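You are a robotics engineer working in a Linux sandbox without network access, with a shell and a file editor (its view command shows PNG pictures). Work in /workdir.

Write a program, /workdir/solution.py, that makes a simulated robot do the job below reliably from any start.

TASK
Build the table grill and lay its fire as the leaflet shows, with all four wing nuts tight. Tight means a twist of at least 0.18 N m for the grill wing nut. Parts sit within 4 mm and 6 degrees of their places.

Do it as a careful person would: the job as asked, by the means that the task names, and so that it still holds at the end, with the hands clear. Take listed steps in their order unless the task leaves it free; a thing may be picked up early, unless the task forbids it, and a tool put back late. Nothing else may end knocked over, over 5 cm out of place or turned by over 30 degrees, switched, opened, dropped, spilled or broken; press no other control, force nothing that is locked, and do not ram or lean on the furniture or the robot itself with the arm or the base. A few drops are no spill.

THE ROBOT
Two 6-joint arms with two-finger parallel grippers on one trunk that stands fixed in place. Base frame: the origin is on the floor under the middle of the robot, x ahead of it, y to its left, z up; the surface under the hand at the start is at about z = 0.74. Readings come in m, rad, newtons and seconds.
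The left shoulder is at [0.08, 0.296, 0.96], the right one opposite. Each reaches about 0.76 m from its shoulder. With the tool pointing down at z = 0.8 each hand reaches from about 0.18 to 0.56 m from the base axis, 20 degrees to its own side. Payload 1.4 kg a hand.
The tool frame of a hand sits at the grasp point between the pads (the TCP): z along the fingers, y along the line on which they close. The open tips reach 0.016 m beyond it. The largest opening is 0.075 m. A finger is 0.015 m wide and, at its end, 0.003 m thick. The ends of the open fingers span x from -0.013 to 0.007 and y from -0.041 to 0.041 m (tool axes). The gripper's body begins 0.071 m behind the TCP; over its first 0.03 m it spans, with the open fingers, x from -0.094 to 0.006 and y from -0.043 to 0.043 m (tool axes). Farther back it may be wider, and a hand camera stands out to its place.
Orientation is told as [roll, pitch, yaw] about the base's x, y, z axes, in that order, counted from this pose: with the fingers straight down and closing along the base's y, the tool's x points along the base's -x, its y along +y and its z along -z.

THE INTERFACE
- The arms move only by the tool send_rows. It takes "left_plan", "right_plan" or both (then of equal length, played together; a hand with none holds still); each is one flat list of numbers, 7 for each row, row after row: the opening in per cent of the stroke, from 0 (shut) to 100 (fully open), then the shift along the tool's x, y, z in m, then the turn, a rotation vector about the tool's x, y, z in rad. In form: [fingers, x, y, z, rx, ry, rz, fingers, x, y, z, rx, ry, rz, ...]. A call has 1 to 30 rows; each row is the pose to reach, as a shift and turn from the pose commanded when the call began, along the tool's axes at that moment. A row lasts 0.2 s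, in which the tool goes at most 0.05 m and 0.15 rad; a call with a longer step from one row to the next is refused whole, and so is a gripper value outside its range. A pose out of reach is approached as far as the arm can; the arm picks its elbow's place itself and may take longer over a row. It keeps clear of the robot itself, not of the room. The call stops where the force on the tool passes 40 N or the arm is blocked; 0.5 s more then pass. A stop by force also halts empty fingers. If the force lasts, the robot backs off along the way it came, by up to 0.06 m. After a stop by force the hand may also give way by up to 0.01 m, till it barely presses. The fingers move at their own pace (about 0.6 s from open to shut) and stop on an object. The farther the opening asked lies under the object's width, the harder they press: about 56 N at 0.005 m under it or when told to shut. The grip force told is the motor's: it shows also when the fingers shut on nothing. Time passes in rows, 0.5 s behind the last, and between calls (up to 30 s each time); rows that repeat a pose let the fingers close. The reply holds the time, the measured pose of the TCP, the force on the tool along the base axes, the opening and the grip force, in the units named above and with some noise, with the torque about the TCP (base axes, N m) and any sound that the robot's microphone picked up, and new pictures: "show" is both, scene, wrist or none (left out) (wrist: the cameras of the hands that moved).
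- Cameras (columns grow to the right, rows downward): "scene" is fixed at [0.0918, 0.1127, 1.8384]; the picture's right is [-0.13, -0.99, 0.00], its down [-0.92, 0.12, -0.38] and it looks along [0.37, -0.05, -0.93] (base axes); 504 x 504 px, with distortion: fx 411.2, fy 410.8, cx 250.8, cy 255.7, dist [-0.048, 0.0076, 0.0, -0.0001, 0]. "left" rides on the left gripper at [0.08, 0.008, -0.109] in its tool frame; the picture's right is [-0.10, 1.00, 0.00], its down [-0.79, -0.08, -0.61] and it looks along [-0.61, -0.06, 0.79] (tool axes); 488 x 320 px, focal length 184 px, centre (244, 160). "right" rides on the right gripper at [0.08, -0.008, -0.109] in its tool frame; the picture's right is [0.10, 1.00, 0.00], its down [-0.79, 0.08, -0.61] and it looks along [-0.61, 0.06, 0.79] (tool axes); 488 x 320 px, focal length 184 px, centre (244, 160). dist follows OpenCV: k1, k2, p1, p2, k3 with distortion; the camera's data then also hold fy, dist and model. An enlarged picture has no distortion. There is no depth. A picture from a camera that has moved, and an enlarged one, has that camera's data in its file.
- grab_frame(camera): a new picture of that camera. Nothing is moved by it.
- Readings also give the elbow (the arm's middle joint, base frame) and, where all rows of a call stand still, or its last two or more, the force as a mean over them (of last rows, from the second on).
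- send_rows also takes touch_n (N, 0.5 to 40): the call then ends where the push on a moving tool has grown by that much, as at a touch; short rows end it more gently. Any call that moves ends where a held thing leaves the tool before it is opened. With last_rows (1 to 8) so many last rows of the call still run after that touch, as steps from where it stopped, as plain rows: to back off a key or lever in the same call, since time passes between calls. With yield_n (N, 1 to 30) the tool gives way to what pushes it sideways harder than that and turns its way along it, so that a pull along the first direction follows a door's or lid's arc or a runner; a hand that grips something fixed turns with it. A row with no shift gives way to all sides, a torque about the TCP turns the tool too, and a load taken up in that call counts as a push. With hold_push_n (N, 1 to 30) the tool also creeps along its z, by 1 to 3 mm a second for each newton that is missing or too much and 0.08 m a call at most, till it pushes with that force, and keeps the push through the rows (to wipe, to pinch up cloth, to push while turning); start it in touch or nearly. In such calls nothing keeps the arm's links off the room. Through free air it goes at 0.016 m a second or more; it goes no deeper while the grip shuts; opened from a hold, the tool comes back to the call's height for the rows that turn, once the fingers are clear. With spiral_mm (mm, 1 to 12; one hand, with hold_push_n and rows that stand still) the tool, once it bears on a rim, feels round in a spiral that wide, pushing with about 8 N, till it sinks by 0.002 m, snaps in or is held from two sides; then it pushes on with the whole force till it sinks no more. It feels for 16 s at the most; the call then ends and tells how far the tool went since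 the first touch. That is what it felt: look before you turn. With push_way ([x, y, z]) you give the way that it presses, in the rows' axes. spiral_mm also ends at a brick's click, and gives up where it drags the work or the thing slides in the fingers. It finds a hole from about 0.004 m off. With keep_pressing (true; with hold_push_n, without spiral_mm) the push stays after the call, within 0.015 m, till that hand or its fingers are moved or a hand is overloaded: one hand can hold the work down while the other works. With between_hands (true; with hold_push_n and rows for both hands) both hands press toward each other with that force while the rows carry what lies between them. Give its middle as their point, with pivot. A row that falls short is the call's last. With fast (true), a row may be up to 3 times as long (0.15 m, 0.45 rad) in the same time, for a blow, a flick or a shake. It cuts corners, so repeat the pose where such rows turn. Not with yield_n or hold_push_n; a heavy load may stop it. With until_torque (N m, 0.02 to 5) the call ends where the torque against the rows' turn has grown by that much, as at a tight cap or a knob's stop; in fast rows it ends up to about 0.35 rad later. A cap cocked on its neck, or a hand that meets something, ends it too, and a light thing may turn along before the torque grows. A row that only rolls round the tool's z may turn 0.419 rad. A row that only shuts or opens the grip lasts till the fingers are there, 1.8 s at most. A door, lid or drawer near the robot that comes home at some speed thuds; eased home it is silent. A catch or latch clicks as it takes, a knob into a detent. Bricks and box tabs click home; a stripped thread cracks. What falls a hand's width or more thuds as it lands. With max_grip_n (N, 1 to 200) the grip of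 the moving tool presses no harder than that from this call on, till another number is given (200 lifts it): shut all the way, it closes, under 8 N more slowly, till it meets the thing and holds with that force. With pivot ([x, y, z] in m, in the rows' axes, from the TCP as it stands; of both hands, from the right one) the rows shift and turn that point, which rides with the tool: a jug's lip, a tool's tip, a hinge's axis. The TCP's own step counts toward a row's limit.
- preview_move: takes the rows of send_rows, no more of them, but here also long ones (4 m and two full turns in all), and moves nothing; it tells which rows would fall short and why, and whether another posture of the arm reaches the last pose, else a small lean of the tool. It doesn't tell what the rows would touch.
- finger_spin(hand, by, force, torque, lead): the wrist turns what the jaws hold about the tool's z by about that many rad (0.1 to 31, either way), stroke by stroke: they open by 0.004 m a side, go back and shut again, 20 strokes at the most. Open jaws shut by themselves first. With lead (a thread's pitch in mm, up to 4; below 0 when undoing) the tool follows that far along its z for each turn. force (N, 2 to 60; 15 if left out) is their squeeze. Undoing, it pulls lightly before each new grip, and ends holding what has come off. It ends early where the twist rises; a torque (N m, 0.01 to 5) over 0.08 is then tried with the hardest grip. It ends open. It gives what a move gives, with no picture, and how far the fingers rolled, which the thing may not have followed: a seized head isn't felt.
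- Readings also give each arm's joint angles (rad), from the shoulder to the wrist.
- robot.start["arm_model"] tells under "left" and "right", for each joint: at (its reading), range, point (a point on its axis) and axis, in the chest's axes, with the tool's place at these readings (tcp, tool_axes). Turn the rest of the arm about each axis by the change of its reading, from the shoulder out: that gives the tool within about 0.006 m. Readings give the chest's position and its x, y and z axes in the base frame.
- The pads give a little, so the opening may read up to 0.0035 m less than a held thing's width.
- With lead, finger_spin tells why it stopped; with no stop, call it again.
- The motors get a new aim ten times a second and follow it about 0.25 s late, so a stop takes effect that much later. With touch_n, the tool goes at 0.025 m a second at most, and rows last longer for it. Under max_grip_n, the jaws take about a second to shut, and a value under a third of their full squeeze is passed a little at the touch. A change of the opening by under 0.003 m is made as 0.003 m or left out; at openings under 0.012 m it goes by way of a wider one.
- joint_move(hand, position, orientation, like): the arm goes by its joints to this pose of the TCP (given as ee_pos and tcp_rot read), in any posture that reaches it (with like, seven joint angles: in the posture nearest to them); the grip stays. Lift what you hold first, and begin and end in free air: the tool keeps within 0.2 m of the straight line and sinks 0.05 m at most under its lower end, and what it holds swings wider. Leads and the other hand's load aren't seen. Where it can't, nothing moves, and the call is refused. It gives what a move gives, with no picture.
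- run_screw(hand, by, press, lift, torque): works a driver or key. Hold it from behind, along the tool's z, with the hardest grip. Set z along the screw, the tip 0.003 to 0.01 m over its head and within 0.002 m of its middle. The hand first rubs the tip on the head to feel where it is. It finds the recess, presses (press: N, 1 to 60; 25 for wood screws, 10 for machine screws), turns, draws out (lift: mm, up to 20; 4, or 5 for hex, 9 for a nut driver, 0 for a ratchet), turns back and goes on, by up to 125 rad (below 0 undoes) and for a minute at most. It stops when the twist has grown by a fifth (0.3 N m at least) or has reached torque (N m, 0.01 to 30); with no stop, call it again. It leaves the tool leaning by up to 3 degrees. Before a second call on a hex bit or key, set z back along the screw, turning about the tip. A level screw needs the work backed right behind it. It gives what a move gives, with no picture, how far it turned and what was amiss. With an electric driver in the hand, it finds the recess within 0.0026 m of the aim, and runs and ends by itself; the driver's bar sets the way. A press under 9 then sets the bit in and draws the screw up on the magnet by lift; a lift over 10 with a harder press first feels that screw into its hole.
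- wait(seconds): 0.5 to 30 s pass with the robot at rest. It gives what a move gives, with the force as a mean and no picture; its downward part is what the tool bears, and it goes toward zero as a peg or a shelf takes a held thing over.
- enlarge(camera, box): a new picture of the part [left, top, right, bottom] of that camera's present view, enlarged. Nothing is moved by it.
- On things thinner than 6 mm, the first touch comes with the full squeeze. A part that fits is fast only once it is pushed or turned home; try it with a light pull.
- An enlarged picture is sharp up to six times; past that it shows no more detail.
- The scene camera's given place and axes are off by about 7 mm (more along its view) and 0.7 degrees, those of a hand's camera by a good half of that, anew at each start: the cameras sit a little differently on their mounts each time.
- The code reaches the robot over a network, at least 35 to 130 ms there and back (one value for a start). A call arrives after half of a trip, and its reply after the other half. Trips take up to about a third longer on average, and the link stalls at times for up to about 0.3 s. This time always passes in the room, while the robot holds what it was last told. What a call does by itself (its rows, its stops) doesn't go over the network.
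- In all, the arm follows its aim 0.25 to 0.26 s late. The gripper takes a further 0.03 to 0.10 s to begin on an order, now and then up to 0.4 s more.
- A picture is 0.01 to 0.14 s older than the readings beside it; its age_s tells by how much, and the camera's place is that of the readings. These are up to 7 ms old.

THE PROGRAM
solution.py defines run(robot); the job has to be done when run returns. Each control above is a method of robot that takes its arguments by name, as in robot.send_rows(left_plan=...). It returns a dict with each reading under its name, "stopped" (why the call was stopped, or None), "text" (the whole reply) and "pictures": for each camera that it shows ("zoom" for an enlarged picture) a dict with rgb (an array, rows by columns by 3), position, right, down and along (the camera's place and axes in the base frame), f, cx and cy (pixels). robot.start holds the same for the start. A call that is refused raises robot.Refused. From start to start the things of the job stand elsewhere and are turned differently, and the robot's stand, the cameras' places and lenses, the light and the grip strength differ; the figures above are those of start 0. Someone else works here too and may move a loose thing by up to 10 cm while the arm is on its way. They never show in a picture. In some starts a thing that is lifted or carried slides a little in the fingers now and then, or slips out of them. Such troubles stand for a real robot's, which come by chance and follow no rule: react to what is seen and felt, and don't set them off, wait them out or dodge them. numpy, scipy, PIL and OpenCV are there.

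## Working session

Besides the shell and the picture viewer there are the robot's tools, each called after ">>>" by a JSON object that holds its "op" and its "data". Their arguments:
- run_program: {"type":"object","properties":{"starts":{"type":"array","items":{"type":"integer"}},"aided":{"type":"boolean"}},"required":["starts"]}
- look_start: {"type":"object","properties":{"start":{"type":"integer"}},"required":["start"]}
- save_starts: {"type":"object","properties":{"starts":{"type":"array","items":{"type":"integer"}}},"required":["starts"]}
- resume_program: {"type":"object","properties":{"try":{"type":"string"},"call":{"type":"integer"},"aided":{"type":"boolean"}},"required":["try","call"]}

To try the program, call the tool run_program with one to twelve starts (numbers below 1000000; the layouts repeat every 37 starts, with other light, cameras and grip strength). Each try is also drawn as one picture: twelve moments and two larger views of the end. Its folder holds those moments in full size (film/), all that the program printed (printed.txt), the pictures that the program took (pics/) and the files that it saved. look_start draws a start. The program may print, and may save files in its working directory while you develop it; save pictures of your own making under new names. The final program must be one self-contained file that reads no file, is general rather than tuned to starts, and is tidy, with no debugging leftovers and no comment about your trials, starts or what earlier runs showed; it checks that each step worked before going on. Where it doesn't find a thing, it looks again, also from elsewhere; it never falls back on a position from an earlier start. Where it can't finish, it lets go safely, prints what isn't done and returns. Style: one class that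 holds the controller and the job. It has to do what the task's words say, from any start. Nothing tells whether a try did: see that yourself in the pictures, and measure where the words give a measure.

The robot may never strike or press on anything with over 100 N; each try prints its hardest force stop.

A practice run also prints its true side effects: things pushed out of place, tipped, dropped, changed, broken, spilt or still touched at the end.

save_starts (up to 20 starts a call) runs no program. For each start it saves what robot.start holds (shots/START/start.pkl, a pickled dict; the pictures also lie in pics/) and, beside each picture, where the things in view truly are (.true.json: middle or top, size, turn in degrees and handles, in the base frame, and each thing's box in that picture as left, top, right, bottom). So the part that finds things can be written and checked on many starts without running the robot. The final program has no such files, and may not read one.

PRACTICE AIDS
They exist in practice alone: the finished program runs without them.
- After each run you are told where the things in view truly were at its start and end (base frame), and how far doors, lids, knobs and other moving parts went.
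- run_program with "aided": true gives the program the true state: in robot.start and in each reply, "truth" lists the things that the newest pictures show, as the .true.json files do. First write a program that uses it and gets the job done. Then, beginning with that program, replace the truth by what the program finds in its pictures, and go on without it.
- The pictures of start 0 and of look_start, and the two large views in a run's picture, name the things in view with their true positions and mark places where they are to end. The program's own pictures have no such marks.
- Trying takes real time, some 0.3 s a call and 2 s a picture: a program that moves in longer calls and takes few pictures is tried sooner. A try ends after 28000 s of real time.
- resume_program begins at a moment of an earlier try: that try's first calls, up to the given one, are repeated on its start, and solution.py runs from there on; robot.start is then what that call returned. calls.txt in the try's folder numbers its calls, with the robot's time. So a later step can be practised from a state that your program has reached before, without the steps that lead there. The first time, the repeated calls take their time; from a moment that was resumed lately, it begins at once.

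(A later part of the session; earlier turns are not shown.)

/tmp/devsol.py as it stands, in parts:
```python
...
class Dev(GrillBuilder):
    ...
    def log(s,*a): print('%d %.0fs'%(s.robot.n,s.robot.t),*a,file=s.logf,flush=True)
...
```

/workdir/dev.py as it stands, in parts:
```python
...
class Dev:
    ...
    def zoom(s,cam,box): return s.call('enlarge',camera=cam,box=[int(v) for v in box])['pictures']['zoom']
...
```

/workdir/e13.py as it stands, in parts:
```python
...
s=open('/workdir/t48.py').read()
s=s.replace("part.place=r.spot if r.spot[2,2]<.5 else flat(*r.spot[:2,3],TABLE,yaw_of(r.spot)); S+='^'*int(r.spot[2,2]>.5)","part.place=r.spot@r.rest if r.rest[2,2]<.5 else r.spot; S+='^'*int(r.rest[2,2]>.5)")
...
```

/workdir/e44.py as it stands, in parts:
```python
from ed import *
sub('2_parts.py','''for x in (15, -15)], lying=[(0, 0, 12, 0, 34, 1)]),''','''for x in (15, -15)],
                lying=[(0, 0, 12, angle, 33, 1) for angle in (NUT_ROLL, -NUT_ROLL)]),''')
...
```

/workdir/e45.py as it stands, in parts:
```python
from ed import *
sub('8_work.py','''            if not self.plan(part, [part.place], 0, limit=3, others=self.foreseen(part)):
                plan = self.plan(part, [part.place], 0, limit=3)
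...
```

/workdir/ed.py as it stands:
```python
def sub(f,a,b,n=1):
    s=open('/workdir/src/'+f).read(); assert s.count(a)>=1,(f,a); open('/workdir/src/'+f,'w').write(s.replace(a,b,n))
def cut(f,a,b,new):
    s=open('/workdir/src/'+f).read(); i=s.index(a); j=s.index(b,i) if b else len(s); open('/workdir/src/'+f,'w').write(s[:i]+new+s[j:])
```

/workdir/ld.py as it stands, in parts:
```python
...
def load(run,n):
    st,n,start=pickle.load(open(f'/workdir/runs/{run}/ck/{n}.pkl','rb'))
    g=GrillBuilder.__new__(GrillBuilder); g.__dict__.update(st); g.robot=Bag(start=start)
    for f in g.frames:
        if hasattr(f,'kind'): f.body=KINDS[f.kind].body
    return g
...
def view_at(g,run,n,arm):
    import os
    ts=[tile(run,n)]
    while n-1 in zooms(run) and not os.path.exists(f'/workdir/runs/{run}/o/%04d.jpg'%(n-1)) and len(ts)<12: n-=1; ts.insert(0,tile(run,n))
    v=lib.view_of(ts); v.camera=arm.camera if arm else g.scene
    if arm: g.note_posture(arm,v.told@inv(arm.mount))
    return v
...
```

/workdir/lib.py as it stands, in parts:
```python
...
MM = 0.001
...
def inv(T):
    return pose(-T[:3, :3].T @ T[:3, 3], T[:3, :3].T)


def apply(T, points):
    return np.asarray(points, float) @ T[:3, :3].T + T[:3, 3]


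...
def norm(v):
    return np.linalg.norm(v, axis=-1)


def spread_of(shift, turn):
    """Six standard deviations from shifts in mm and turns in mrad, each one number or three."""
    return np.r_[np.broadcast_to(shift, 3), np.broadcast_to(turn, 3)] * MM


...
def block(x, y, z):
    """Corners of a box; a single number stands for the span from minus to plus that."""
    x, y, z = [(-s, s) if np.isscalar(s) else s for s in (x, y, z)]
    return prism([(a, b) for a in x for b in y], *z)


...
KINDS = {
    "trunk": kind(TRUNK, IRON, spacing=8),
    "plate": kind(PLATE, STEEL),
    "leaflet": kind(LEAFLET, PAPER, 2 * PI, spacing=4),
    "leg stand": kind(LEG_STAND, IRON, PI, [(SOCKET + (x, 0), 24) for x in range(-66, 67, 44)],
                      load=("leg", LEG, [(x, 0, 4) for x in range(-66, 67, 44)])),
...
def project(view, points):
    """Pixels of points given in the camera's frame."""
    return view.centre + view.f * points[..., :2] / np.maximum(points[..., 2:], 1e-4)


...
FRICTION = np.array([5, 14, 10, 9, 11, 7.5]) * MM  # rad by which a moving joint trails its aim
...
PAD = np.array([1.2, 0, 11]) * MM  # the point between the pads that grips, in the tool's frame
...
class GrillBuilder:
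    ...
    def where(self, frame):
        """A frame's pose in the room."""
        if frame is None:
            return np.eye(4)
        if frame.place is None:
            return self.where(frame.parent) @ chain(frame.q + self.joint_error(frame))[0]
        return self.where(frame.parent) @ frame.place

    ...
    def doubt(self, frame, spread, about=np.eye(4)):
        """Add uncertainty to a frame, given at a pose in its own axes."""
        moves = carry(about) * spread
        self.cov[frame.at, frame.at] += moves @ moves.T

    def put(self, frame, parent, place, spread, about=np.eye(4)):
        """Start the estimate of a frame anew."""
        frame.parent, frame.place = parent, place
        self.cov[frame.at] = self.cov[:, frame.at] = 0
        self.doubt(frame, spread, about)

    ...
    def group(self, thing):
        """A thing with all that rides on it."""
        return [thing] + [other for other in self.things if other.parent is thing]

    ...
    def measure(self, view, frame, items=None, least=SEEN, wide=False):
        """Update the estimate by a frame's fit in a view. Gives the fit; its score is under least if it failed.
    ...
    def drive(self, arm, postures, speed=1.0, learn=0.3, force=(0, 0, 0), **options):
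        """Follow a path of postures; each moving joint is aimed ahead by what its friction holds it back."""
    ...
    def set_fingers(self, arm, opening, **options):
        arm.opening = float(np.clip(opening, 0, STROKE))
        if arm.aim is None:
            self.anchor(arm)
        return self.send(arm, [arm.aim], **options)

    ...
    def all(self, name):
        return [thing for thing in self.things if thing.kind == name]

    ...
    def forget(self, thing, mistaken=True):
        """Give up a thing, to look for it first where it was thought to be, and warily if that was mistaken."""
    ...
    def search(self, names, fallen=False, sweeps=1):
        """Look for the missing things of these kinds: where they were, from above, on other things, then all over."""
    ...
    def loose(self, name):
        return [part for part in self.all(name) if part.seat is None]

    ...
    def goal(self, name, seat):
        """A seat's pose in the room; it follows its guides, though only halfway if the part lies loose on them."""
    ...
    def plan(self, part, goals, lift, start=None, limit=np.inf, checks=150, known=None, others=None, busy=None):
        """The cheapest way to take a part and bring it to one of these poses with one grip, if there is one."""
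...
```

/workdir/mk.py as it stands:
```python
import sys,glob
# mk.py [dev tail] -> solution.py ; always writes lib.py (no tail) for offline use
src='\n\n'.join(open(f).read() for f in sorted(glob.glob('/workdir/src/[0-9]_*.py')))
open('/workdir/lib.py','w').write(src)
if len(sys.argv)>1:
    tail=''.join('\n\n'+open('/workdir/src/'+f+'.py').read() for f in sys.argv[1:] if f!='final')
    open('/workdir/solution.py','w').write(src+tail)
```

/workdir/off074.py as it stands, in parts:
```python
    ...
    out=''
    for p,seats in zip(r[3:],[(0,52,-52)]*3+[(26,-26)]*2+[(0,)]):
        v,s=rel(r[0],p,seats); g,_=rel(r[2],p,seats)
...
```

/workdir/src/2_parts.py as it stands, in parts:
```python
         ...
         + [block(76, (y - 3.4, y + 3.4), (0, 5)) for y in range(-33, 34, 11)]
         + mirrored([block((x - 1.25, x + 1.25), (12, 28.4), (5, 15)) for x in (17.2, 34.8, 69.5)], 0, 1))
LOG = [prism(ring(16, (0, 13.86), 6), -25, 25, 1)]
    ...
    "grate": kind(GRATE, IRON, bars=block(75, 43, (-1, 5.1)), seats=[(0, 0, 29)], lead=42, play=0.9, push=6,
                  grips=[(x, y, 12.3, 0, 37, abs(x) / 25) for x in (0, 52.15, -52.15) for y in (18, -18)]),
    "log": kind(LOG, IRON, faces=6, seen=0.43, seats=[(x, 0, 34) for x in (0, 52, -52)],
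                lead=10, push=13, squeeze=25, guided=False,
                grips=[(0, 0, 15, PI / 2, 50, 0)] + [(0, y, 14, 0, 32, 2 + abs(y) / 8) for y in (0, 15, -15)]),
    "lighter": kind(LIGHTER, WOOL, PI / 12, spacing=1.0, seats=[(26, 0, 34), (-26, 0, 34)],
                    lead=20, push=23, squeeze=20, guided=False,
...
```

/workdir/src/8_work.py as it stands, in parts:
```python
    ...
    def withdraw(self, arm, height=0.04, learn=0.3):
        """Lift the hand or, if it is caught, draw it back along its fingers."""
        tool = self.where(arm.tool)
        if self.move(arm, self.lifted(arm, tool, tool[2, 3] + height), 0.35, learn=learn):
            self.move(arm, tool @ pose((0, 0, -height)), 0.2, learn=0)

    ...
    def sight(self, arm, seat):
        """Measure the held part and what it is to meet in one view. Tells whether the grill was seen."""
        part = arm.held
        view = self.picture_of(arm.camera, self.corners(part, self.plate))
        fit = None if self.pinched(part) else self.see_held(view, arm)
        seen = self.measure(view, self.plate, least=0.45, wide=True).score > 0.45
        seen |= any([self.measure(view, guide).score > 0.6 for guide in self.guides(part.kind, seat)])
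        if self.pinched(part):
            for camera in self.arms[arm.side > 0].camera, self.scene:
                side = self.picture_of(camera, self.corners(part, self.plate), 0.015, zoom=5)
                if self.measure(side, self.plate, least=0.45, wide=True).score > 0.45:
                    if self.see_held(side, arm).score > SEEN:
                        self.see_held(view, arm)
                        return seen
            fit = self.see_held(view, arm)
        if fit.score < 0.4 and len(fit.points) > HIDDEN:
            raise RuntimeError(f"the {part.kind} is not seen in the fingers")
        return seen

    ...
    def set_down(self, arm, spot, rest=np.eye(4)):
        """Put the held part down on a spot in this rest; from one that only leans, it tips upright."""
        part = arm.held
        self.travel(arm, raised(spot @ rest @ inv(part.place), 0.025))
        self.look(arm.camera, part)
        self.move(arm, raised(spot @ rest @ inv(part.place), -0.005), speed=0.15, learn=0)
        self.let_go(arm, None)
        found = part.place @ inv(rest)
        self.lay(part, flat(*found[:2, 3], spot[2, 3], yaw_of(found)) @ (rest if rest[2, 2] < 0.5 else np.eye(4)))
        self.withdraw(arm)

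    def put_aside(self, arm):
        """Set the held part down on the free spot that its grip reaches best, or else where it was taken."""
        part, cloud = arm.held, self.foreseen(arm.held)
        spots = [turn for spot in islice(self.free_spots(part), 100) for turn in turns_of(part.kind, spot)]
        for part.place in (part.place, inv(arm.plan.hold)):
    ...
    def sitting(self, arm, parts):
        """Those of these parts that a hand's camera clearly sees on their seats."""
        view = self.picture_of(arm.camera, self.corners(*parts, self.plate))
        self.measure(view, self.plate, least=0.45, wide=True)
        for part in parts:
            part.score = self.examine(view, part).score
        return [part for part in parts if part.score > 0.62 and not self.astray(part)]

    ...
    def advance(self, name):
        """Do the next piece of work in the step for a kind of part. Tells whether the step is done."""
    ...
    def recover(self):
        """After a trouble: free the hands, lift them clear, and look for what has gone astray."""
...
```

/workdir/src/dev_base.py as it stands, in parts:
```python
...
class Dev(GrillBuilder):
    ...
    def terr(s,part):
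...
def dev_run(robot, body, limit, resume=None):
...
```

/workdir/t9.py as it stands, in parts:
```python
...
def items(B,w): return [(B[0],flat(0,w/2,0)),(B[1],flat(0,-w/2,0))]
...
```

```bash
cd /workdir && cat > t98.py <<'E'
from ld import *
import glob,re,os
V=lambda s:np.array([float(x) for x in s.split()])
rows=[]
for r in sorted(glob.glob('runs/06[017]_*')+glob.glob('runs/070_*')):
    cur=None
    for l in open(r+'/log.txt'):
        w=l.split()
        if ' PLAN ' in l:
            cur=None
            if w[3]=='log' and 'table' not in l: cur=dict(run=r[5:],n=w[0],name=w[3]+' '+w[4],arm=w[5],yaw=float(re.search(r'yaws \S+ (\S+)',l)[1]),lows=[])
        elif cur and ' lower ' in l: b=re.findall(r'\[([^\]]*)\]',l); cur['lows'].append((V(b[0]),V(b[1])))
        elif cur and 'RESULT' in l:
            g=load(r[5:],w[0]); p=[t for t in g.things if t.name==cur['name']][0]
            cur['res']=(g.where(p)-g.goal(p.kind,p.seat))[:3,3]*1000
            cur['side']=int(round((g.goal(p.kind,p.seat)-g.where(g.plate))[1,3]/.052)); rows.append(cur); cur=None
for key in sorted({(c['arm'],c['side'],np.sign(c['yaw'])) for c in rows}):
    cs=[c for c in rows if (c['arm'],c['side'],np.sign(c['yaw']))==key]
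    F=np.array([c['lows'][0][1][:4] for c in cs]); L=np.array([c['lows'][-1][1][:4] for c in cs]); R=np.array([c['res'] for c in cs])
    print(key[0],key[1],int(key[2]),len(cs),'tries %.1f'%np.mean([len(c['lows']) for c in cs]),'first',F.mean(0),F.std(0)[:2],'last',L.mean(0),'res',R.mean(0),R.std(0))
for c in rows:
    if len(c['lows'])>6: print(c['run'],c['n'],c['arm'],c['side'],c['yaw'],' '.join('%.1f>%.1f/%.1f'%(a[1],b[1],b[2]) for a,b in c['lows']))
E
timeout 500 python3 t98.py; grep -n -E "^(PAD|JAWS|FINGER|HOUSING|PALM)" -A2 src/4_arm.py | head -24
```

```text
left -1 -1 7 tries 2.4 first [ 1.3 -0.5  1.7 -3. ] [0.4 0.5] last [ 1.  -0.5  1.7 -4.6] res [ 1.  -0.8  0.9] [0.9 0.6 0.3]
left -1 1 7 tries 2.1 first [ 1.2 -1.1  2.2 -3.6] [1.6 0.4] last [ 0.7 -1.1  2.1 -6.2] res [ 0.7 -0.7  0.4] [0.7 0.5 0.2]
left 0 -1 23 tries 2.0 first [ 0.1  0.5  1.9 -0.3] [1.6 1. ] last [ 0.2  0.1  1.8 -0.4] res [ 0.2 -0.3  0.7] [1.  0.7 0.3]
left 0 1 1 tries 4.0 first [-1.6 -0.8  2.4  3.2] [0. 0.] last [0.  0.2 1.7 1.6] res [1.2 0.3 0.8] [0. 0. 0.]
left 1 -1 32 tries 3.7 first [-0.3  1.8  2.4  5.5] [1.  1.6] last [-0.   1.3  1.8  5. ] res [-0.1  0.9  0.5] [0.8 0.6 0.3]
right -1 1 28 tries 3.2 first [-0.6 -1.3  1.7 -3.8] [1.1 0.7] last [-0.1 -1.1  1.7 -4.4] res [-0.1 -0.7  0.4] [0.8 0.4 0.3]
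right 0 -1 1 tries 1.0 first [-0.5 -0.8  1.6 -2.4] [0. 0.] last [-0.5 -0.8  1.6 -2.4] res [-0.  -1.2  0.5] [0. 0. 0.]
right 0 1 19 tries 1.9 first [-0.4 -0.6  1.8 -2.5] [1.4 1. ] last [ 0.4 -0.1  1.6 -2.7] res [0.4 0.4 0.7] [0.9 0.8 0.2]
right 1 -1 1 tries 7.0 first [2.4 2.6 1.7 9. ] [0. 0.] last [ 0.1  1.9  1.9 10.4] res [-0.7  0.5  0.9] [0. 0. 0.]
right 1 1 10 tries 1.9 first [-0.5 -0.1  1.8  2.2] [0.8 0.8] last [-0.1  0.1  1.7  3.6] res [-0.2  0.8  0.9] [0.6 0.8 0.1]
060_start25 1220 left -1 -84.0 0.0>-0.8/2.5 0.5>-0.9/3.9 1.1>0.7/4.3 -0.0>-1.1/2.0 0.0>0.3/2.6 -0.0>-0.2/2.2 -0.0>-0.2/2.2 -0.0>-0.4/2.1
060_start33 1848 right -1 89.0 0.0>-1.8/2.7 1.1>-2.0/2.1 2.4>-2.0/2.2 3.0>5.8/11.5 -0.2>1.0/10.3 -0.9>1.4/2.4 -2.0>-1.7/1.7 -0.0>-1.5/1.7 -0.0>-1.7/1.8
060_start36 1291 left 1 -93.0 0.0>0.7/3.3 -0.0>7.7/8.0 0.0>4.0/4.3 -2.4>2.3/5.6 -3.0>1.8/5.4 -3.0>-3.3/13.3 -0.7>1.2/6.0 -1.5>2.3/3.9 -0.0>2.8/3.1 -0.0>2.5/3.0 -0.0>2.4/2.8
067_start81 1616 right 1 -70.0 0.0>2.6/1.7 -1.5>0.6/1.7 -1.8>2.9/5.1 -3.0>1.2/3.4 -3.0>1.6/2.9 -3.0>-3.7/11.7 -1.1>1.9/1.9
067_start82 1669 left 1 -98.0 0.0>2.3/1.3 -1.4>2.4/1.5 -2.7>1.9/1.9 -3.0>2.2/2.1 -3.0>-4.2/11.2 -0.6>0.8/3.8 -0.0>1.6/2.1
067_start84 1698 right -1 91.0 0.0>-1.8/1.5 1.1>-1.9/1.7 2.3>-1.7/1.6 3.0>4.4/10.8 0.6>-3.5/2.5 2.7>4.9/12.3 -0.6>2.4/12.1 -1.4>-2.0/4.9 0.0>0.6/4.5 -0.4>-1.5/1.7
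067_start95 1629 left 1 -89.0 0.0>7.4/7.2 -3.0>-2.6/16.0 -1.4>-8.7/10.4 3.0>3.5/2.9 1.2>2.7/2.6 -0.5>7.3/6.9 -3.0>-8.2/12.1 2.5>2.3/1.7
070_start124 1453 left 1 -73.0 0.0>6.9/8.5 -3.0>6.7/10.2 -3.0>-6.9/13.4 0.9>-0.5/3.8 -0.0>-0.4/3.5 -0.0>-0.1/3.4 -0.0>-0.2/3.4 -0.0>-0.1/3.0 0.0>-0.2/3.1 -0.0>-0.3/3.0 -0.0>-0.2/2.9
070_start126 1675 left 1 -84.0 0.0>1.5/1.6 -0.9>2.3/1.5 -2.2>5.7/7.0 -3.0>-5.1/12.6 0.4>1.2/5.7 -0.5>1.2/5.3 -0.0>1.5/5.4 -0.0>7.5/9.3 0.0>2.9/3.0 -1.7>2.2/3.0 -3.0>4.5/4.4 -3.0>1.9/3.9 -3.0>1.7/2.4 -3.0>1.9/2.1
17:PAD = np.array([1.2, 0, 11]) * MM  # the point between the pads that grips, in the tool's frame
18:JAWS = PAD + np.array([(0, 20, 0), (0, -20, 0), (0, 0, -20)]) * MM
19-LEANS = np.array([pose(turn=(lean * x, lean * y, 0)) for lean in np.arange(0, 0.12, 0.01) for x, y in ring(1, sides=8)])
20-ALONG_PADS = np.array([1, 0, 1, 0, 1, 0])  # the parts of a step that lie in the plane of the pads
--
25:FINGER = [np.vstack(SECTIONS[:2]), np.vstack(SECTIONS[1:]), block((-92, -50), (3, 21), (-71, -44))]
26:FINGER_ENDS, FINGER_ROOTS = [np.vstack(mirrored([np.array(section)], 1)) * MM for section in SECTIONS[:2]]
27:FINGERS = [shape([solid * (1, side, 1) for solid in FINGER], spacing=3) for side in (1, -1)]
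28:PALM = shape([block((-94, 8), 44, (-135, -71)), block((-85, -3), 40, (-210, -135)),
29-              block((8, 104), 24, (-135, -94))], spacing=20)
30:HOUSING = shape([block((-94, 8), 44, (-135, -71))], spacing=20)
31-LIMB = shape([block((-50, 310), 42, 50)], spacing=50)
32-
--
45:FINGER_TIPS = [finger_tip(1), finger_tip(-1)]
46-
47-
```

```bash
cd /workdir && cat > t99.py <<'E'
from ld import *
import glob
ims=[]
for r in sorted(glob.glob('runs/067_*')+glob.glob('runs/070_*')):
    L=[l for l in open(r+'/log.txt')]
    i=[k for k,l in enumerate(L) if 'PLAN grate' in l]
    if not i: continue
    ck=L[i[0]].split()[0]; s=[l for l in L[i[0]:i[0]+8] if 'see grate' in l][0]
    if float(s.split()[5])<.75: continue
    g=load(r[5:],ck); arm=g.arms[L[i[0]].split()[5]=='right']; n=int(s.split()[0]); v=view_at(g,r[5:],n,arm); gr=g.all('grate')[0]
    arm.parked=False; arm.width=.05
    f=g.measure(v,gr,wide=True)
    if f.score<.7: continue
    X,Y=np.meshgrid(np.arange(-85,85,.1),np.arange(-32,32,.1)); P=np.c_[X.ravel(),Y.ravel(),np.full(X.size,15)]*MM
    uv=project(v,apply(f.T,P)).astype(np.float32).reshape(*X.shape,2)
    im=cv2.remap(np.asarray(v.rgb,np.float32),uv[...,0],uv[...,1],cv2.INTER_CUBIC)
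    im=(255*np.clip(im/np.percentile(im,60)*.55,0,1)**.8).astype(np.uint8)[...,::-1].copy()
    for x in (17.2,34.8,69.5):
        for sg in(1,-1):
            for y in (-20,20): cv2.line(im,(int(850+sg*x*10),320+y*10-25),(int(850+sg*x*10),320+y*10+25),(0,0,255),1)
    print(r,n,'%.2f'%f.score,inv(f.T)[:3,3]*1000); ims.append((f.score,im))
    if len(ims)>=8: break
ims.sort(key=lambda a:-a[0]); cv2.imwrite('/tmp/a.png',np.vstack([i for _,i in ims[:2]]))
E
timeout 300 python3 t99.py
```

```text
runs/070_start111 1373 0.75 [   5.8 -128.7  159.6]
runs/070_start123 1125 0.75 [ -1.1 110.4 170.7]
```

View /tmp/a.png

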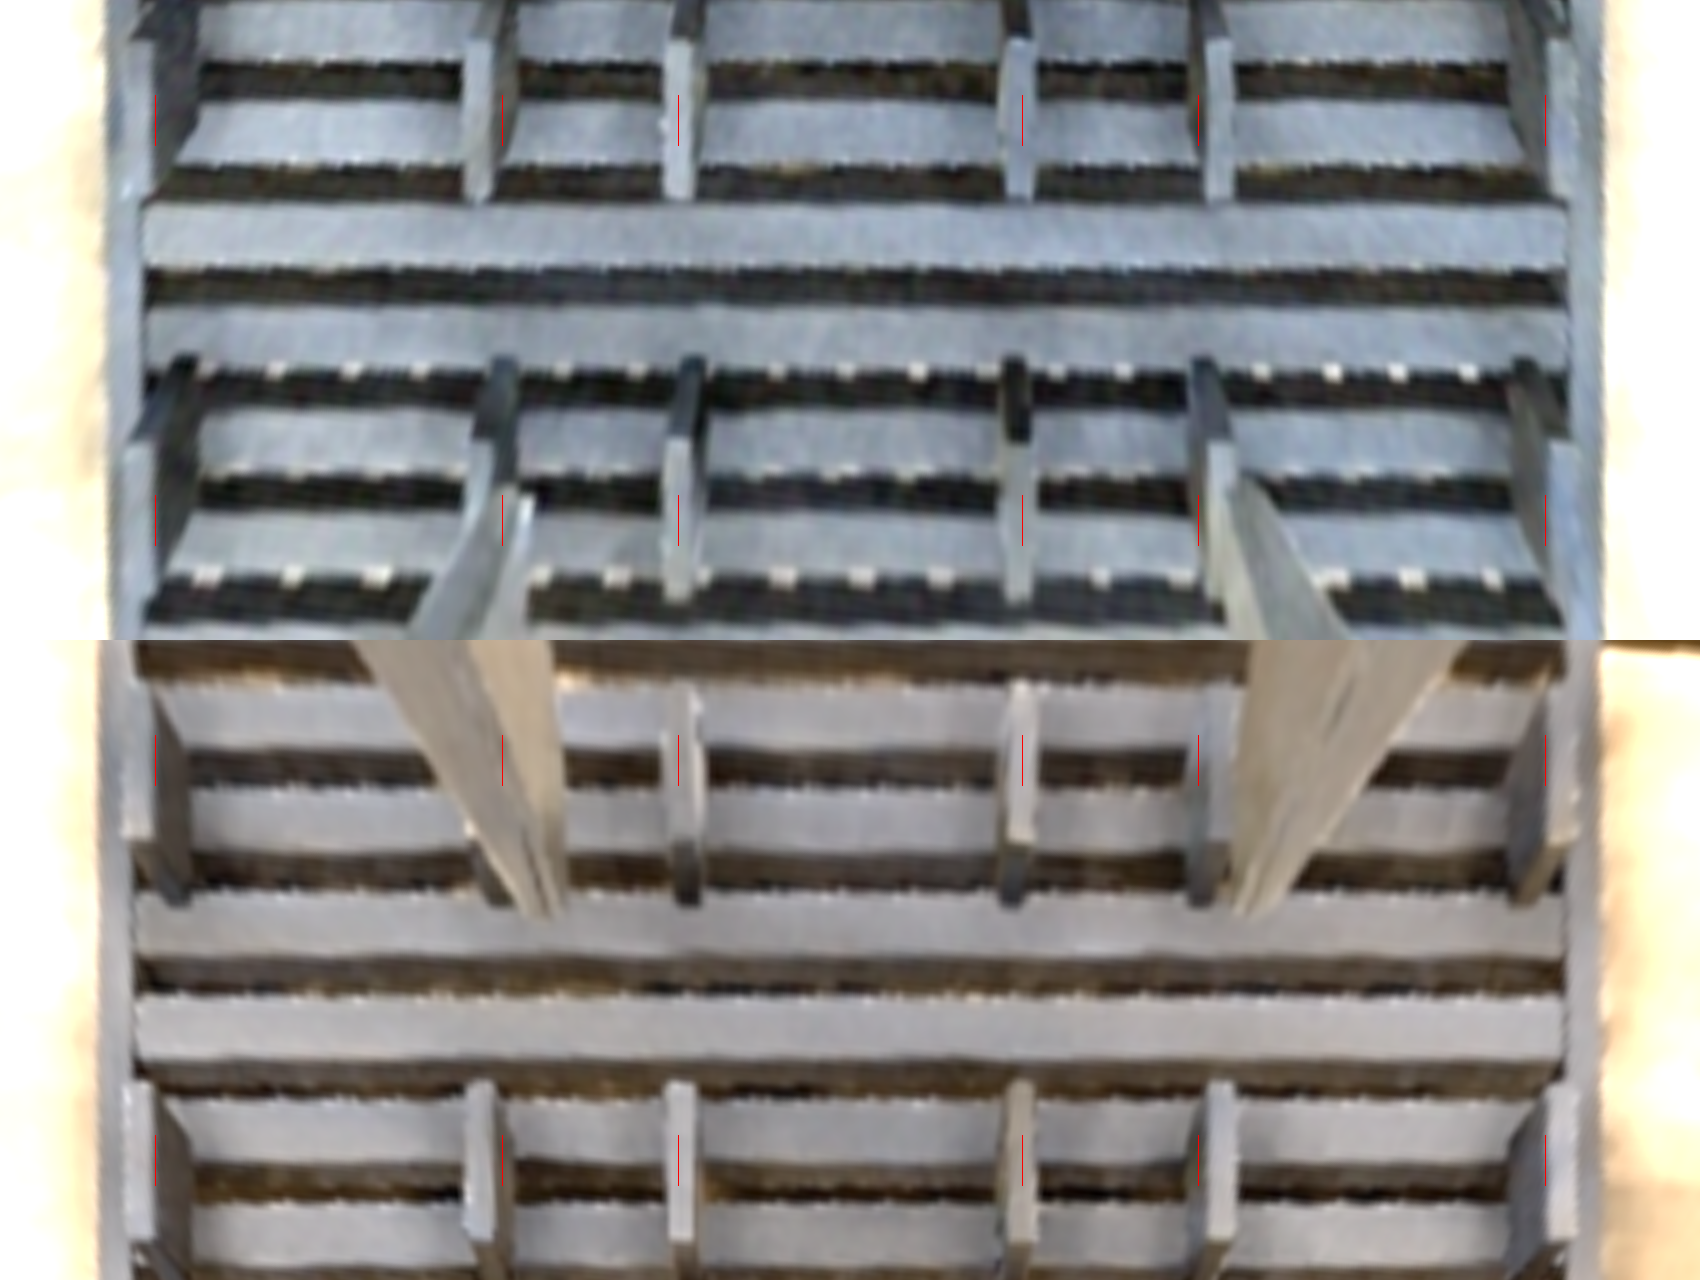

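```bash
cd /workdir && cat > e46.py <<'E'
from ed import *
sub('2_parts.py',"block((x - 1.25, x + 1.25), (12, 28.4), (5, 15)) for x in (17.2, 34.8, 69.5)","block((x - 1.5, x + 1.5), (12, 28), (5, 15)) for x in (17, 37, 71)")
sub('2_parts.py',"for x in (0, 52.15, -52.15)","for x in (0, 54, -54)")
sub('2_parts.py',"for x in (0, 52, -52)],","for x in (0, 54, -54)],")
sub('2_parts.py',"[(26, 0, 34), (-26, 0, 34)]","[(27, 0, 34), (-27, 0, 34)]")
E
python3 e46.py && sed -i 's/(0,52,-52)/(0,54,-54)/; s/(26,-26)/(27,-27)/' off074.py && python3 off074.py | sed -E 's/\|[^=]*=/ /g'; ls pics v lay | head -40
```

```text
148   3.0/2.2  2.8/1.4  0.0/1.4  2.0/1.4  2.0/1.4  2.2/1.0
149   1.1/0.8  2.3/2.4  1.0/1.0  3.3/2.0  1.0/2.4  0.0/1.4
150   1.1/1.0  1.4/1.9  2.2/2.0  1.8/1.1  1.8/1.1  2.0/1.0
151   1.4/1.4  2.3/2.3  1.4/1.4  3.4/3.4  1.0/1.0  1.4/1.4
152   3.0/2.2  1.0/1.0  1.0/2.2  1.4/2.0  1.0/1.0  1.0/2.2
153   0.9/2.8  1.0/2.8  2.0/1.1  1.1/1.1  2.5/4.0  2.0/1.0
154   1.4/1.4  1.1/0.9  1.0/1.0  1.1/1.8  2.5/2.1  2.8/2.0
155   2.3/1.5  1.8/2.7  1.0/1.0  2.3/1.0  1.4/2.9  1.4/3.2
156   3.0/3.2  0.7/1.7  3.9/3.6  1.8/0.8  1.3/1.5  1.0/1.4
157   0.6/2.0  0.0/1.4  2.4/1.4  1.3/0.7  0.7/1.3  1.0/1.0
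158   3.2/2.3  2.3/2.1  3.0/2.0  4.0/3.0  1.1/0.5  2.8/2.2
159   3.1/2.1  1.4/1.4  1.5/2.0  2.2/1.0  2.9/2.0  1.0/1.0
lay:
0.pkl
1.pkl
10.pkl
11.pkl
12.pkl
13.pkl
14.pkl
15.pkl
16.pkl
17.pkl
18.pkl
19.pkl
2.pkl
20.pkl
21.pkl
22.pkl
23.pkl
24.pkl
3.pkl
4.pkl
5.pkl
6.pkl
7.pkl
8.pkl
9.pkl

pics:

v:
a.jpg
a.png
b.jpg
b.png
c.png
d0.png
d1.png
d11.png
d3.png
d4.png
```

```bash
cd /workdir && ls runs | head -8; for r in $(ls runs | head -4); do echo $r $(ls runs/$r/pics/*.png | wc -l); done; cat mont.py | head -20; python3 - <<'E'
import glob,cv2,numpy as np
fs=[f for r in sorted(glob.glob('/workdir/runs/*'))[:3] for f in sorted(glob.glob(r+'/pics/*zoom.png'))][:60]
ims=[]
for f in fs:
    im=cv2.resize(cv2.imread(f),(130,110),interpolation=cv2.INTER_AREA); cv2.putText(im,f.split('/')[3][:3]+' '+f.split('/')[-1][:3],(2,12),0,.45,(0,0,255),1); ims.append(im)
while len(ims)%10: ims.append(ims[0]*0)
cv2.imwrite('/tmp/a.png',np.vstack([np.hstack(ims[i:i+10]) for i in range(0,len(ims),10)]))
E
```

```text
001_start0
003_start0
004_start0
005_start0
005_start2
005_start4
005_start5
006_start0
001_start0 1
003_start0 0
004_start0 0
005_start0 0
import sys, cv2, numpy as np
# usage: mont.py out cols scale files...
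out, cols, sc = sys.argv[1], int(sys.argv[2]), float(sys.argv[3])
ims=[cv2.imread(f) for f in sys.argv[4:]]
names=sys.argv[4:]
ims=[cv2.resize(i,None,fx=sc,fy=sc,interpolation=cv2.INTER_CUBIC if sc>1 else cv2.INTER_AREA) for i in ims]
h=max(i.shape[0] for i in ims); w=max(i.shape[1] for i in ims)
rows=(len(ims)+cols-1)//cols
M=np.zeros((rows*h,cols*w,3),np.uint8)
for k,i in enumerate(ims):
    r,c=divmod(k,cols); M[r*h:r*h+i.shape[0],c*w:c*w+i.shape[1]]=i
    cv2.putText(M,names[k].split('/')[-1][:-4],(c*w+3,r*h+12),0,0.4,(0,255,255),1)
cv2.imwrite(out,M)ls: cannot access 'runs/003_start0/pics/*.png': No such file or directory
ls: cannot access 'runs/004_start0/pics/*.png': No such file or directory
ls: cannot access 'runs/005_start0/pics/*.png': No such file or directory
```

View /tmp/a.png

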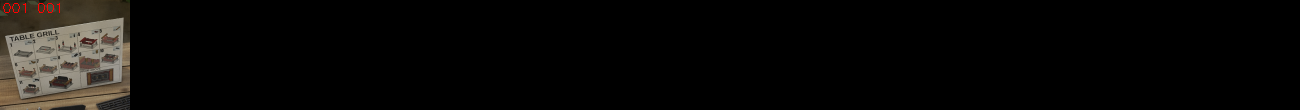

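```bash
cd /workdir && cat > t100.py <<'E'
from ld import *
import glob,os
best=[]
for r in sorted(glob.glob('runs/070_*')+glob.glob('runs/067_*')):
    n=max(int(f[:-4]) for f in os.listdir(r+'/ck')); g=load(r[5:],n)
    if not g.all('leaflet'): continue
    T=g.where(g.all('leaflet')[0]); c=apply(T,np.array([25,-125,45])*MM); nrm=T[:3,:3]@(-.86,0,.5); loc=[]
    for f in glob.glob(r+'/pics/*zoom.json'):
        t=json.load(open(f)); R=np.array([t['right'],t['down'],t['along']]); p=R@(c-t['position'])
        if p[2]<.05: continue
        u=t['f']*p[:2]/p[2]+(t['cx'],t['cy']); m=.045*t['f']/p[2]; H=504 if t['position'][2]>1.4 else 320
        if m<u[0]<488-m and m<u[1]<H-m: loc.append((t['f']/p[2]*(nrm@(t['position']-c))/norm(p),f,T,R,t))
    best+=sorted(loc,key=lambda a:-a[0])[:1]
best.sort(key=lambda a:-a[0]); ims=[]
for s,f,T,R,t in best[:4]:
    print(int(s),f); Y,S=np.meshgrid(np.arange(-35,-209,-.25),np.arange(105,0,-.25))
    p=(apply(T,np.c_[S.ravel()*.505,Y.ravel(),S.ravel()*.863+2]*MM)-t['position'])@R.T
    uv=(t['f']*p[:,:2]/p[:,2:]+(t['cx'],t['cy'])).astype(np.float32).reshape(*Y.shape,2)
    ims.append((255*(cv2.remap(cv2.imread(f[:-4]+'png'),uv[...,0],uv[...,1],cv2.INTER_CUBIC)/255.)**.7).astype(np.uint8))
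cv2.imwrite('/tmp/a.png',np.vstack([np.hstack(ims[:2]),np.hstack(ims[2:])]))
E
timeout 300 python3 t100.py
```

```text
1508 runs/070_start124/pics/364_zoom.json
1470 runs/067_start91/pics/2189_zoom.json
1433 runs/067_start82/pics/2090_zoom.json
1408 runs/067_start81/pics/970_zoom.json
```

View /tmp/a.png

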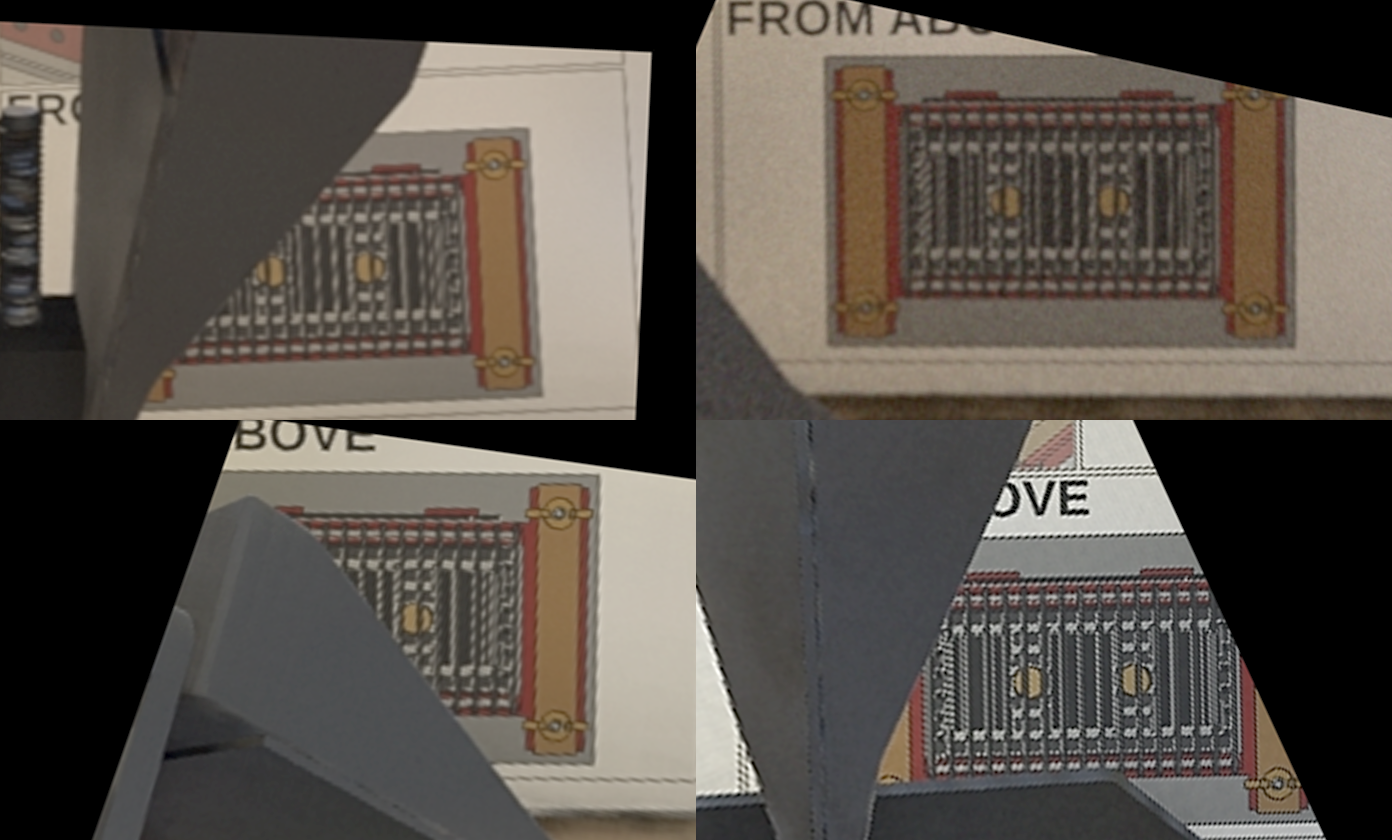

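```bash
cd /workdir && cat > e47.py <<'E'
from ed import *
sub('8_work.py',"""        self.withdraw(arm)
        if not self.sitting(arm, [part]):
""","""        self.withdraw(arm)
        for other in [] if KINDS[part.kind].guided else self.group(self.plate):
            if other.kind in ("grate", "log", "lighter"):  # laying fuel may shift the grate and what lies on it
                self.doubt(other, spread_of((0.7, 0.5, 0), (0, 0, 6)))
        if not self.sitting(arm, [part]):
""")
sub('8_work.py',"""        self.measure(view, self.plate, least=0.45, wide=True)
        for part in parts:
            part.score""","""        self.measure(view, self.plate, least=0.45, wide=True)
        if not KINDS[parts[0].kind].guided:
            self.measure(view, self.all("grate")[0])
        for part in parts:
            part.score""")
E
python3 e47.py && cat > src/dev_x20.py <<'E'
def body(d):
    d.nt=0; d.most=4; d.tried=[]; d.phantoms=[]; d.drags=0; d.k=0
    def let_go(arm,parent):
        part=arm.held; T=d.where(arm.tool); keep=d.k%2 and not KINDS[part.kind].guided; d.k+=1
        d.put(part,parent,inv(d.where(parent))@d.where(part),spread_of(1.2,(15,15,30)))
        db=(arm.bias-arm.empty_bias)/FRICTION
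        arm.held=None
        if not keep: arm.bias=arm.empty_bias
        d.drive(arm,[arm.joints.q],learn=0); a=apply(d.where(arm.tool),PAD)-apply(T,PAD)
        d.set_fingers(arm,arm.plan.release); b=apply(d.where(arm.tool),PAD)-apply(T,PAD)
        d.log('DRIFT',part.kind,arm.name,'keep' if keep else 'swap',a*1000,b*1000,db)
    d.let_go=let_go
    for p in d.loose('nut'): d.forget(p,False)
    def do(name):
        for _ in range(9):
            try:
                if d.advance(name): break
            except RuntimeError: d.recover()
    do('grate'); do('log')
    for p in d.all('log'):
        p.seat=None; do('log')
    do('lighter')
    for p in d.all('grate')+d.all('log')+d.all('lighter'): d.log('END',p.name,p.seat[0,3]*1000,(d.where(p)-d.where(d.plate)@p.seat)[:3,3]*1000,d.terr(p))
    d.log('TRUE',[(t['name'][-5:],t['centre']) for n,l in d.robot.true.items() for t in l if n[-3:] in('ate','log','ter')])
def run(robot): dev_run(robot,body,660)
E
python3 mk.py dev_base dev_show dev_x20 && python3 -c "import solution" && sed -i 's/<.75: continue/<.72: continue/; s/(17.2,34.8,69.5)/(17,37,71)/; s/print(r,n,/print(r,n,s.split()[5],/' t99.py && timeout 200 python3 t99.py
```

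```text
runs/067_start101 1291 0.72 0.80 [-11.   98.3 177. ]
runs/067_start77 1456 0.72 0.82 [ -8.1 116.9 163.1]
runs/067_start78 1195 0.73 0.80 [ -4.9 129.4 151.4]
runs/067_start81 1432 0.73 0.83 [-60.3  99.  178.9]
runs/067_start90 1547 0.73 0.81 [ -45.  -105.2  171.9]
runs/067_start91 1578 0.73 0.81 [ -4.2 145.7 114.7]
runs/070_start111 1373 0.75 0.83 [   6.  -128.6  159.3]
runs/070_start117 1572 0.72 0.77 [ -7.4 123.9 147.2]
```

>>> {"op": "resume_program", "data": {"try": "070_start116", "call": 1069, "aided": true}}

```text
start 116: the program ran to its end; ended at 1200 s after 0 calls; force stops 0; side effects: none; picture: runs/075_start116/film.png
truly, at the start (base frame, m): grill foot plate middle [0.331, 0.032, 0.752], turned 91.0 degrees; ash pan middle [0.26, 0.323, 0.748], turned -91.0 degrees; grill leg middle [0.485, 0.181, 0.789], turned -90.0 degrees; grill leg middle [0.485, 0.137, 0.789], turned -90.0 degrees; grill leg middle [0.485, 0.093, 0.789], turned -90.0 degrees; grill leg middle [0.485, 0.049, 0.789], turned -90.0 degrees; fire bowl middle [0.491, 0.354, 0.762], turned 107.0 degrees; grill handle middle [0.184, 0.093, 0.747], turned 9.0 degrees; grill handle middle [0.194, -0.103, 0.747], turned -18.0 degrees; charcoal grate middle [0.604, -0.309, 0.747], turned -162.0 degrees; charcoal log middle [0.228, -0.289, 0.754], turned -149.0 degrees; charcoal log middle [0.514, -0.181, 0.754], turned -23.0 degrees; charcoal log middle [0.277, -0.427, 0.754], turned -144.0 degrees; wood-wool firelighter middle [0.342, -0.458, 0.755], turned -150.0 degrees; wood-wool firelighter middle [0.448, -0.152, 0.755], turned 179.0 degrees; cooking rack middle [0.363, -0.248, 0.759], turned -82.0 degrees
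truly, at the end (base frame, m): grill foot plate middle [0.331, 0.032, 0.752], turned 91.0 degrees; ash pan middle [0.331, 0.033, 0.754], turned 91.0 degrees; grill leg middle [0.388, -0.067, 0.791], turned -1.0 degrees; grill leg middle [0.278, -0.069, 0.791], turned 179.0 degrees; grill leg middle [0.384, 0.132, 0.791], turned -91.0 degrees; grill leg middle [0.274, 0.131, 0.791], turned 1.0 degrees; fire bowl middle [0.331, 0.032, 0.788], turned -89.0 degrees; grill handle middle [0.333, -0.067, 0.818], turned 91.0 degrees; grill handle middle [0.33, 0.132, 0.818], turned -89.0 degrees; charcoal grate middle [0.604, -0.309, 0.747], turned -162.0 degrees; charcoal log middle [0.228, -0.289, 0.754], turned -149.0 degrees; charcoal log middle [0.514, -0.181, 0.754], turned -23.0 degrees; charcoal log middle [0.277, -0.427, 0.754], turned -144.0 degrees; wood-wool firelighter middle [0.342, -0.458, 0.755], turned -150.0 degrees; wood-wool firelighter middle [0.448, -0.152, 0.755], turned 179.0 degrees; cooking rack middle [0.363, -0.248, 0.759], turned -82.0 degrees
/workdir/runs/070_start116/ck/1069.pkl
xError: list index out of range
```

```bash
cd /workdir && tail -22 runs/075_start116/log.txt | cut -c1-170
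```

```text
    ~~^^^^^^^^^
  File "solution.py", line 2619, in do
    if d.advance(name): break
       ~~~~~~~~~^^^^^^
  File "solution.py", line 2551, in advance
    try: r=super().advance(name)
           ~~~~~~~~~~~~~~~^^^^^^
  File "solution.py", line 2404, in advance
    self.shift_on(name)
    ~~~~~~~~~~~~~^^^^^^
  File "solution.py", line 2369, in shift_on
    plan = self.plan_pickup(self.loose(name)[0]) if fallen else self.plan_step(name)
                                                                ~~~~~~~~~~~~~~^^^^^^
  File "solution.py", line 1694, in plan_step
    best = self.plan(part, goals, KINDS[name].clear * MM, limit=best.cost if best else np.inf) or best
           ~~~~~~~~~^^^^^^^^^^^^^^^^^^^^^^^^^^^^^^^^^^^^^^^^^^^^^^^^^^^^^^^^^^^^^^^^^^^^^^^^^^
  File "solution.py", line 1638, in plan
    downward = np.maximum(grips[0][:, :, 2] @ start[2], grips[1][:, :, 2] @ goals[0][2]) < -0.4
                          ~~~~~^^^
IndexError: list index out of range

1069 0s == CHECKPOINT end real 0 cpu 1
```

```bash
cd /workdir && sed -n 65,100p src/7_plan.py; grep -n "def grips_of" -B1 -A36 src/*.py | cut -d- -f2- | cut -c1-130; grep -n '"grate": kind' -A2 src/2_parts.py
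```

```text
    def plan(self, part, goals, lift, start=None, limit=np.inf, checks=150, known=None, others=None, busy=None):
        """The cheapest way to take a part and bring it to one of these poses with one grip, if there is one."""
        start = self.where(part) if start is None else start
        grips = grips_of(part.kind, bool(start[2, 2] < 0.95))
        downward = np.maximum(grips[0][:, :, 2] @ start[2], grips[1][:, :, 2] @ goals[0][2]) < -0.4
        takes, holds, widths, costs = [column[downward] for column in grips]
        picks, places = start @ takes, np.array(goals)[:, None] @ holds
        totals = np.array([costs + self.distrust(arm, picks) + self.strain(arm, picks, HOVER)
                           + self.distrust(arm, places) + 1.5 * self.strain(arm, places, lift) for arm in self.arms])
        totals[[arm is busy for arm in self.arms]] = np.inf
        others = self.cloud(part) if others is None else others
        best, known = None, {} if known is None else known
        checks += len(known)

        def room(tool, width, at, height):
            key = tuple(np.r_[tool.ravel(), width].round(4))
            if key not in known:
                near = others[norm(others - tool[:3, 3]) < 0.26]
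                known[key] = self.best_opening(tool, width, np.vstack([near, apply(at, part.body.cloud)]), height)
            return known[key]

        for index in np.argsort(totals, axis=None):
            side, goal, grip = np.unravel_index(index, totals.shape)
            cost = totals[side, goal, grip]
            if cost >= limit or len(known) > checks:
                break
            first, opening = room(picks[grip], widths[grip], start, HOVER)
            if first > 0.001:
                second, release = room(places[goal, grip], widths[grip], goals[goal], lift)
                cost += 300 * ((0.005 - np.array([first, second])).clip(0)).sum()
                if second > 0.001 and cost < limit:
                    limit = cost
                    best = Bag(arm=self.arms[side], part=part, goal=goal, then=None, cost=cost, take=takes[grip],
                               hold=holds[grip], width=widths[grip], opening=opening, release=release)
        return best

123-@cache
src/4_arm.py:124:def grips_of(name, fallen=False):
125-    """All tool poses that take and that then hold a kind of part (in its frame), with the widths and the costs.
126-
127-    One that has fallen over may be taken from all round, and with the very ends of the fingers; these take the
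128-    fallen shield by its long edges.
129-    """
130-    this, grips = KINDS[name], []
131-    tilts = np.radians(np.arange(-180, 180, 7.5) if fallen else np.arange(-60, 61, 7.5))
132-    listed = this.grips + this.aslant + this.lying * fallen
133-    if fallen and name == "shield":
134-        listed = []
135-        for x, face, heading, tilt in product((0, 18, -18), (PI / 2, -PI / 2), (0, PI), tilts[abs(tilts) < 0.9]):
136-            tool = pose((x * MM, 0, 0.049), (face, 0, 0)) @ pointing(heading, tilt, 0)
137-            grips.append((tool, tool, 0.058, abs(x) / 18))
138-    for grip, side, tilt, short in product(listed, (PI / 2, -PI / 2), tilts, range(1 + fallen)):
139-        *point, angle, width, cost = grip
140-        middle, back = tool_pose(np.array(point) * MM, angle + side, tilt), pose(-PAD - UP * 0.003 * short)
141-        if hand_clearance(pose(UP) @ middle @ back, (width + 3) * MM, this.body.cloud + UP, far=0.001) > -0.001:
142-            axis = {"nut": 2.8 * middle[2, :3], "shield": 1.6 * middle[0, :3]}.get(name, np.eye(3)[0])
143-            for lean in [0] if grip in this.grips else np.linspace(-0.27, 0.27, 15 if name == "shield" else 7):
144-                grips.append((middle @ pose(turn=lean * axis) @ back, middle @ back, width * MM,
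145-                              cost + short + this.toll * abs(lean)))
146-    return [np.array(column) for column in zip(*grips)]
147-
148-
149-def pointing(heading, lean, roll):
150-    """The tool's pose with the shut fingers' ends on the origin, leaning so that they point along a heading."""
151-    turn = pose(turn=lean * np.array([np.sin(heading), -np.cos(heading), 0])) @ tool_pose((0, 0, 0), heading + roll)
152-    ends = apply(turn, FINGER_ENDS)
153-    return pose(-ends[ends[:, 2] < ends[:, 2].min() + 0.0005].mean(0)) @ turn
154-
155-
156-def riding(tool, way):
157-    """How much (0 to 1) fingers that end on the origin tend to ride up on an edge when they move a way."""
158-    roots = apply(tool, FINGER_ROOTS)
159-    return np.sin(np.arctan2(roots @ way, roots[:, 2]).max().clip(0, PI / 2)) ** 2
160-
100:    "grate": kind(GRATE, IRON, bars=block(75, 43, (-1, 5.1)), seats=[(0, 0, 29)], lead=42, play=0.9, push=6,
101-                  grips=[(x, y, 12.3, 0, 37, abs(x) / 25) for x in (0, 54, -54) for y in (18, -18)]),
102-    "log": kind(LOG, IRON, faces=6, seen=0.43, seats=[(x, 0, 34) for x in (0, 54, -54)],
```

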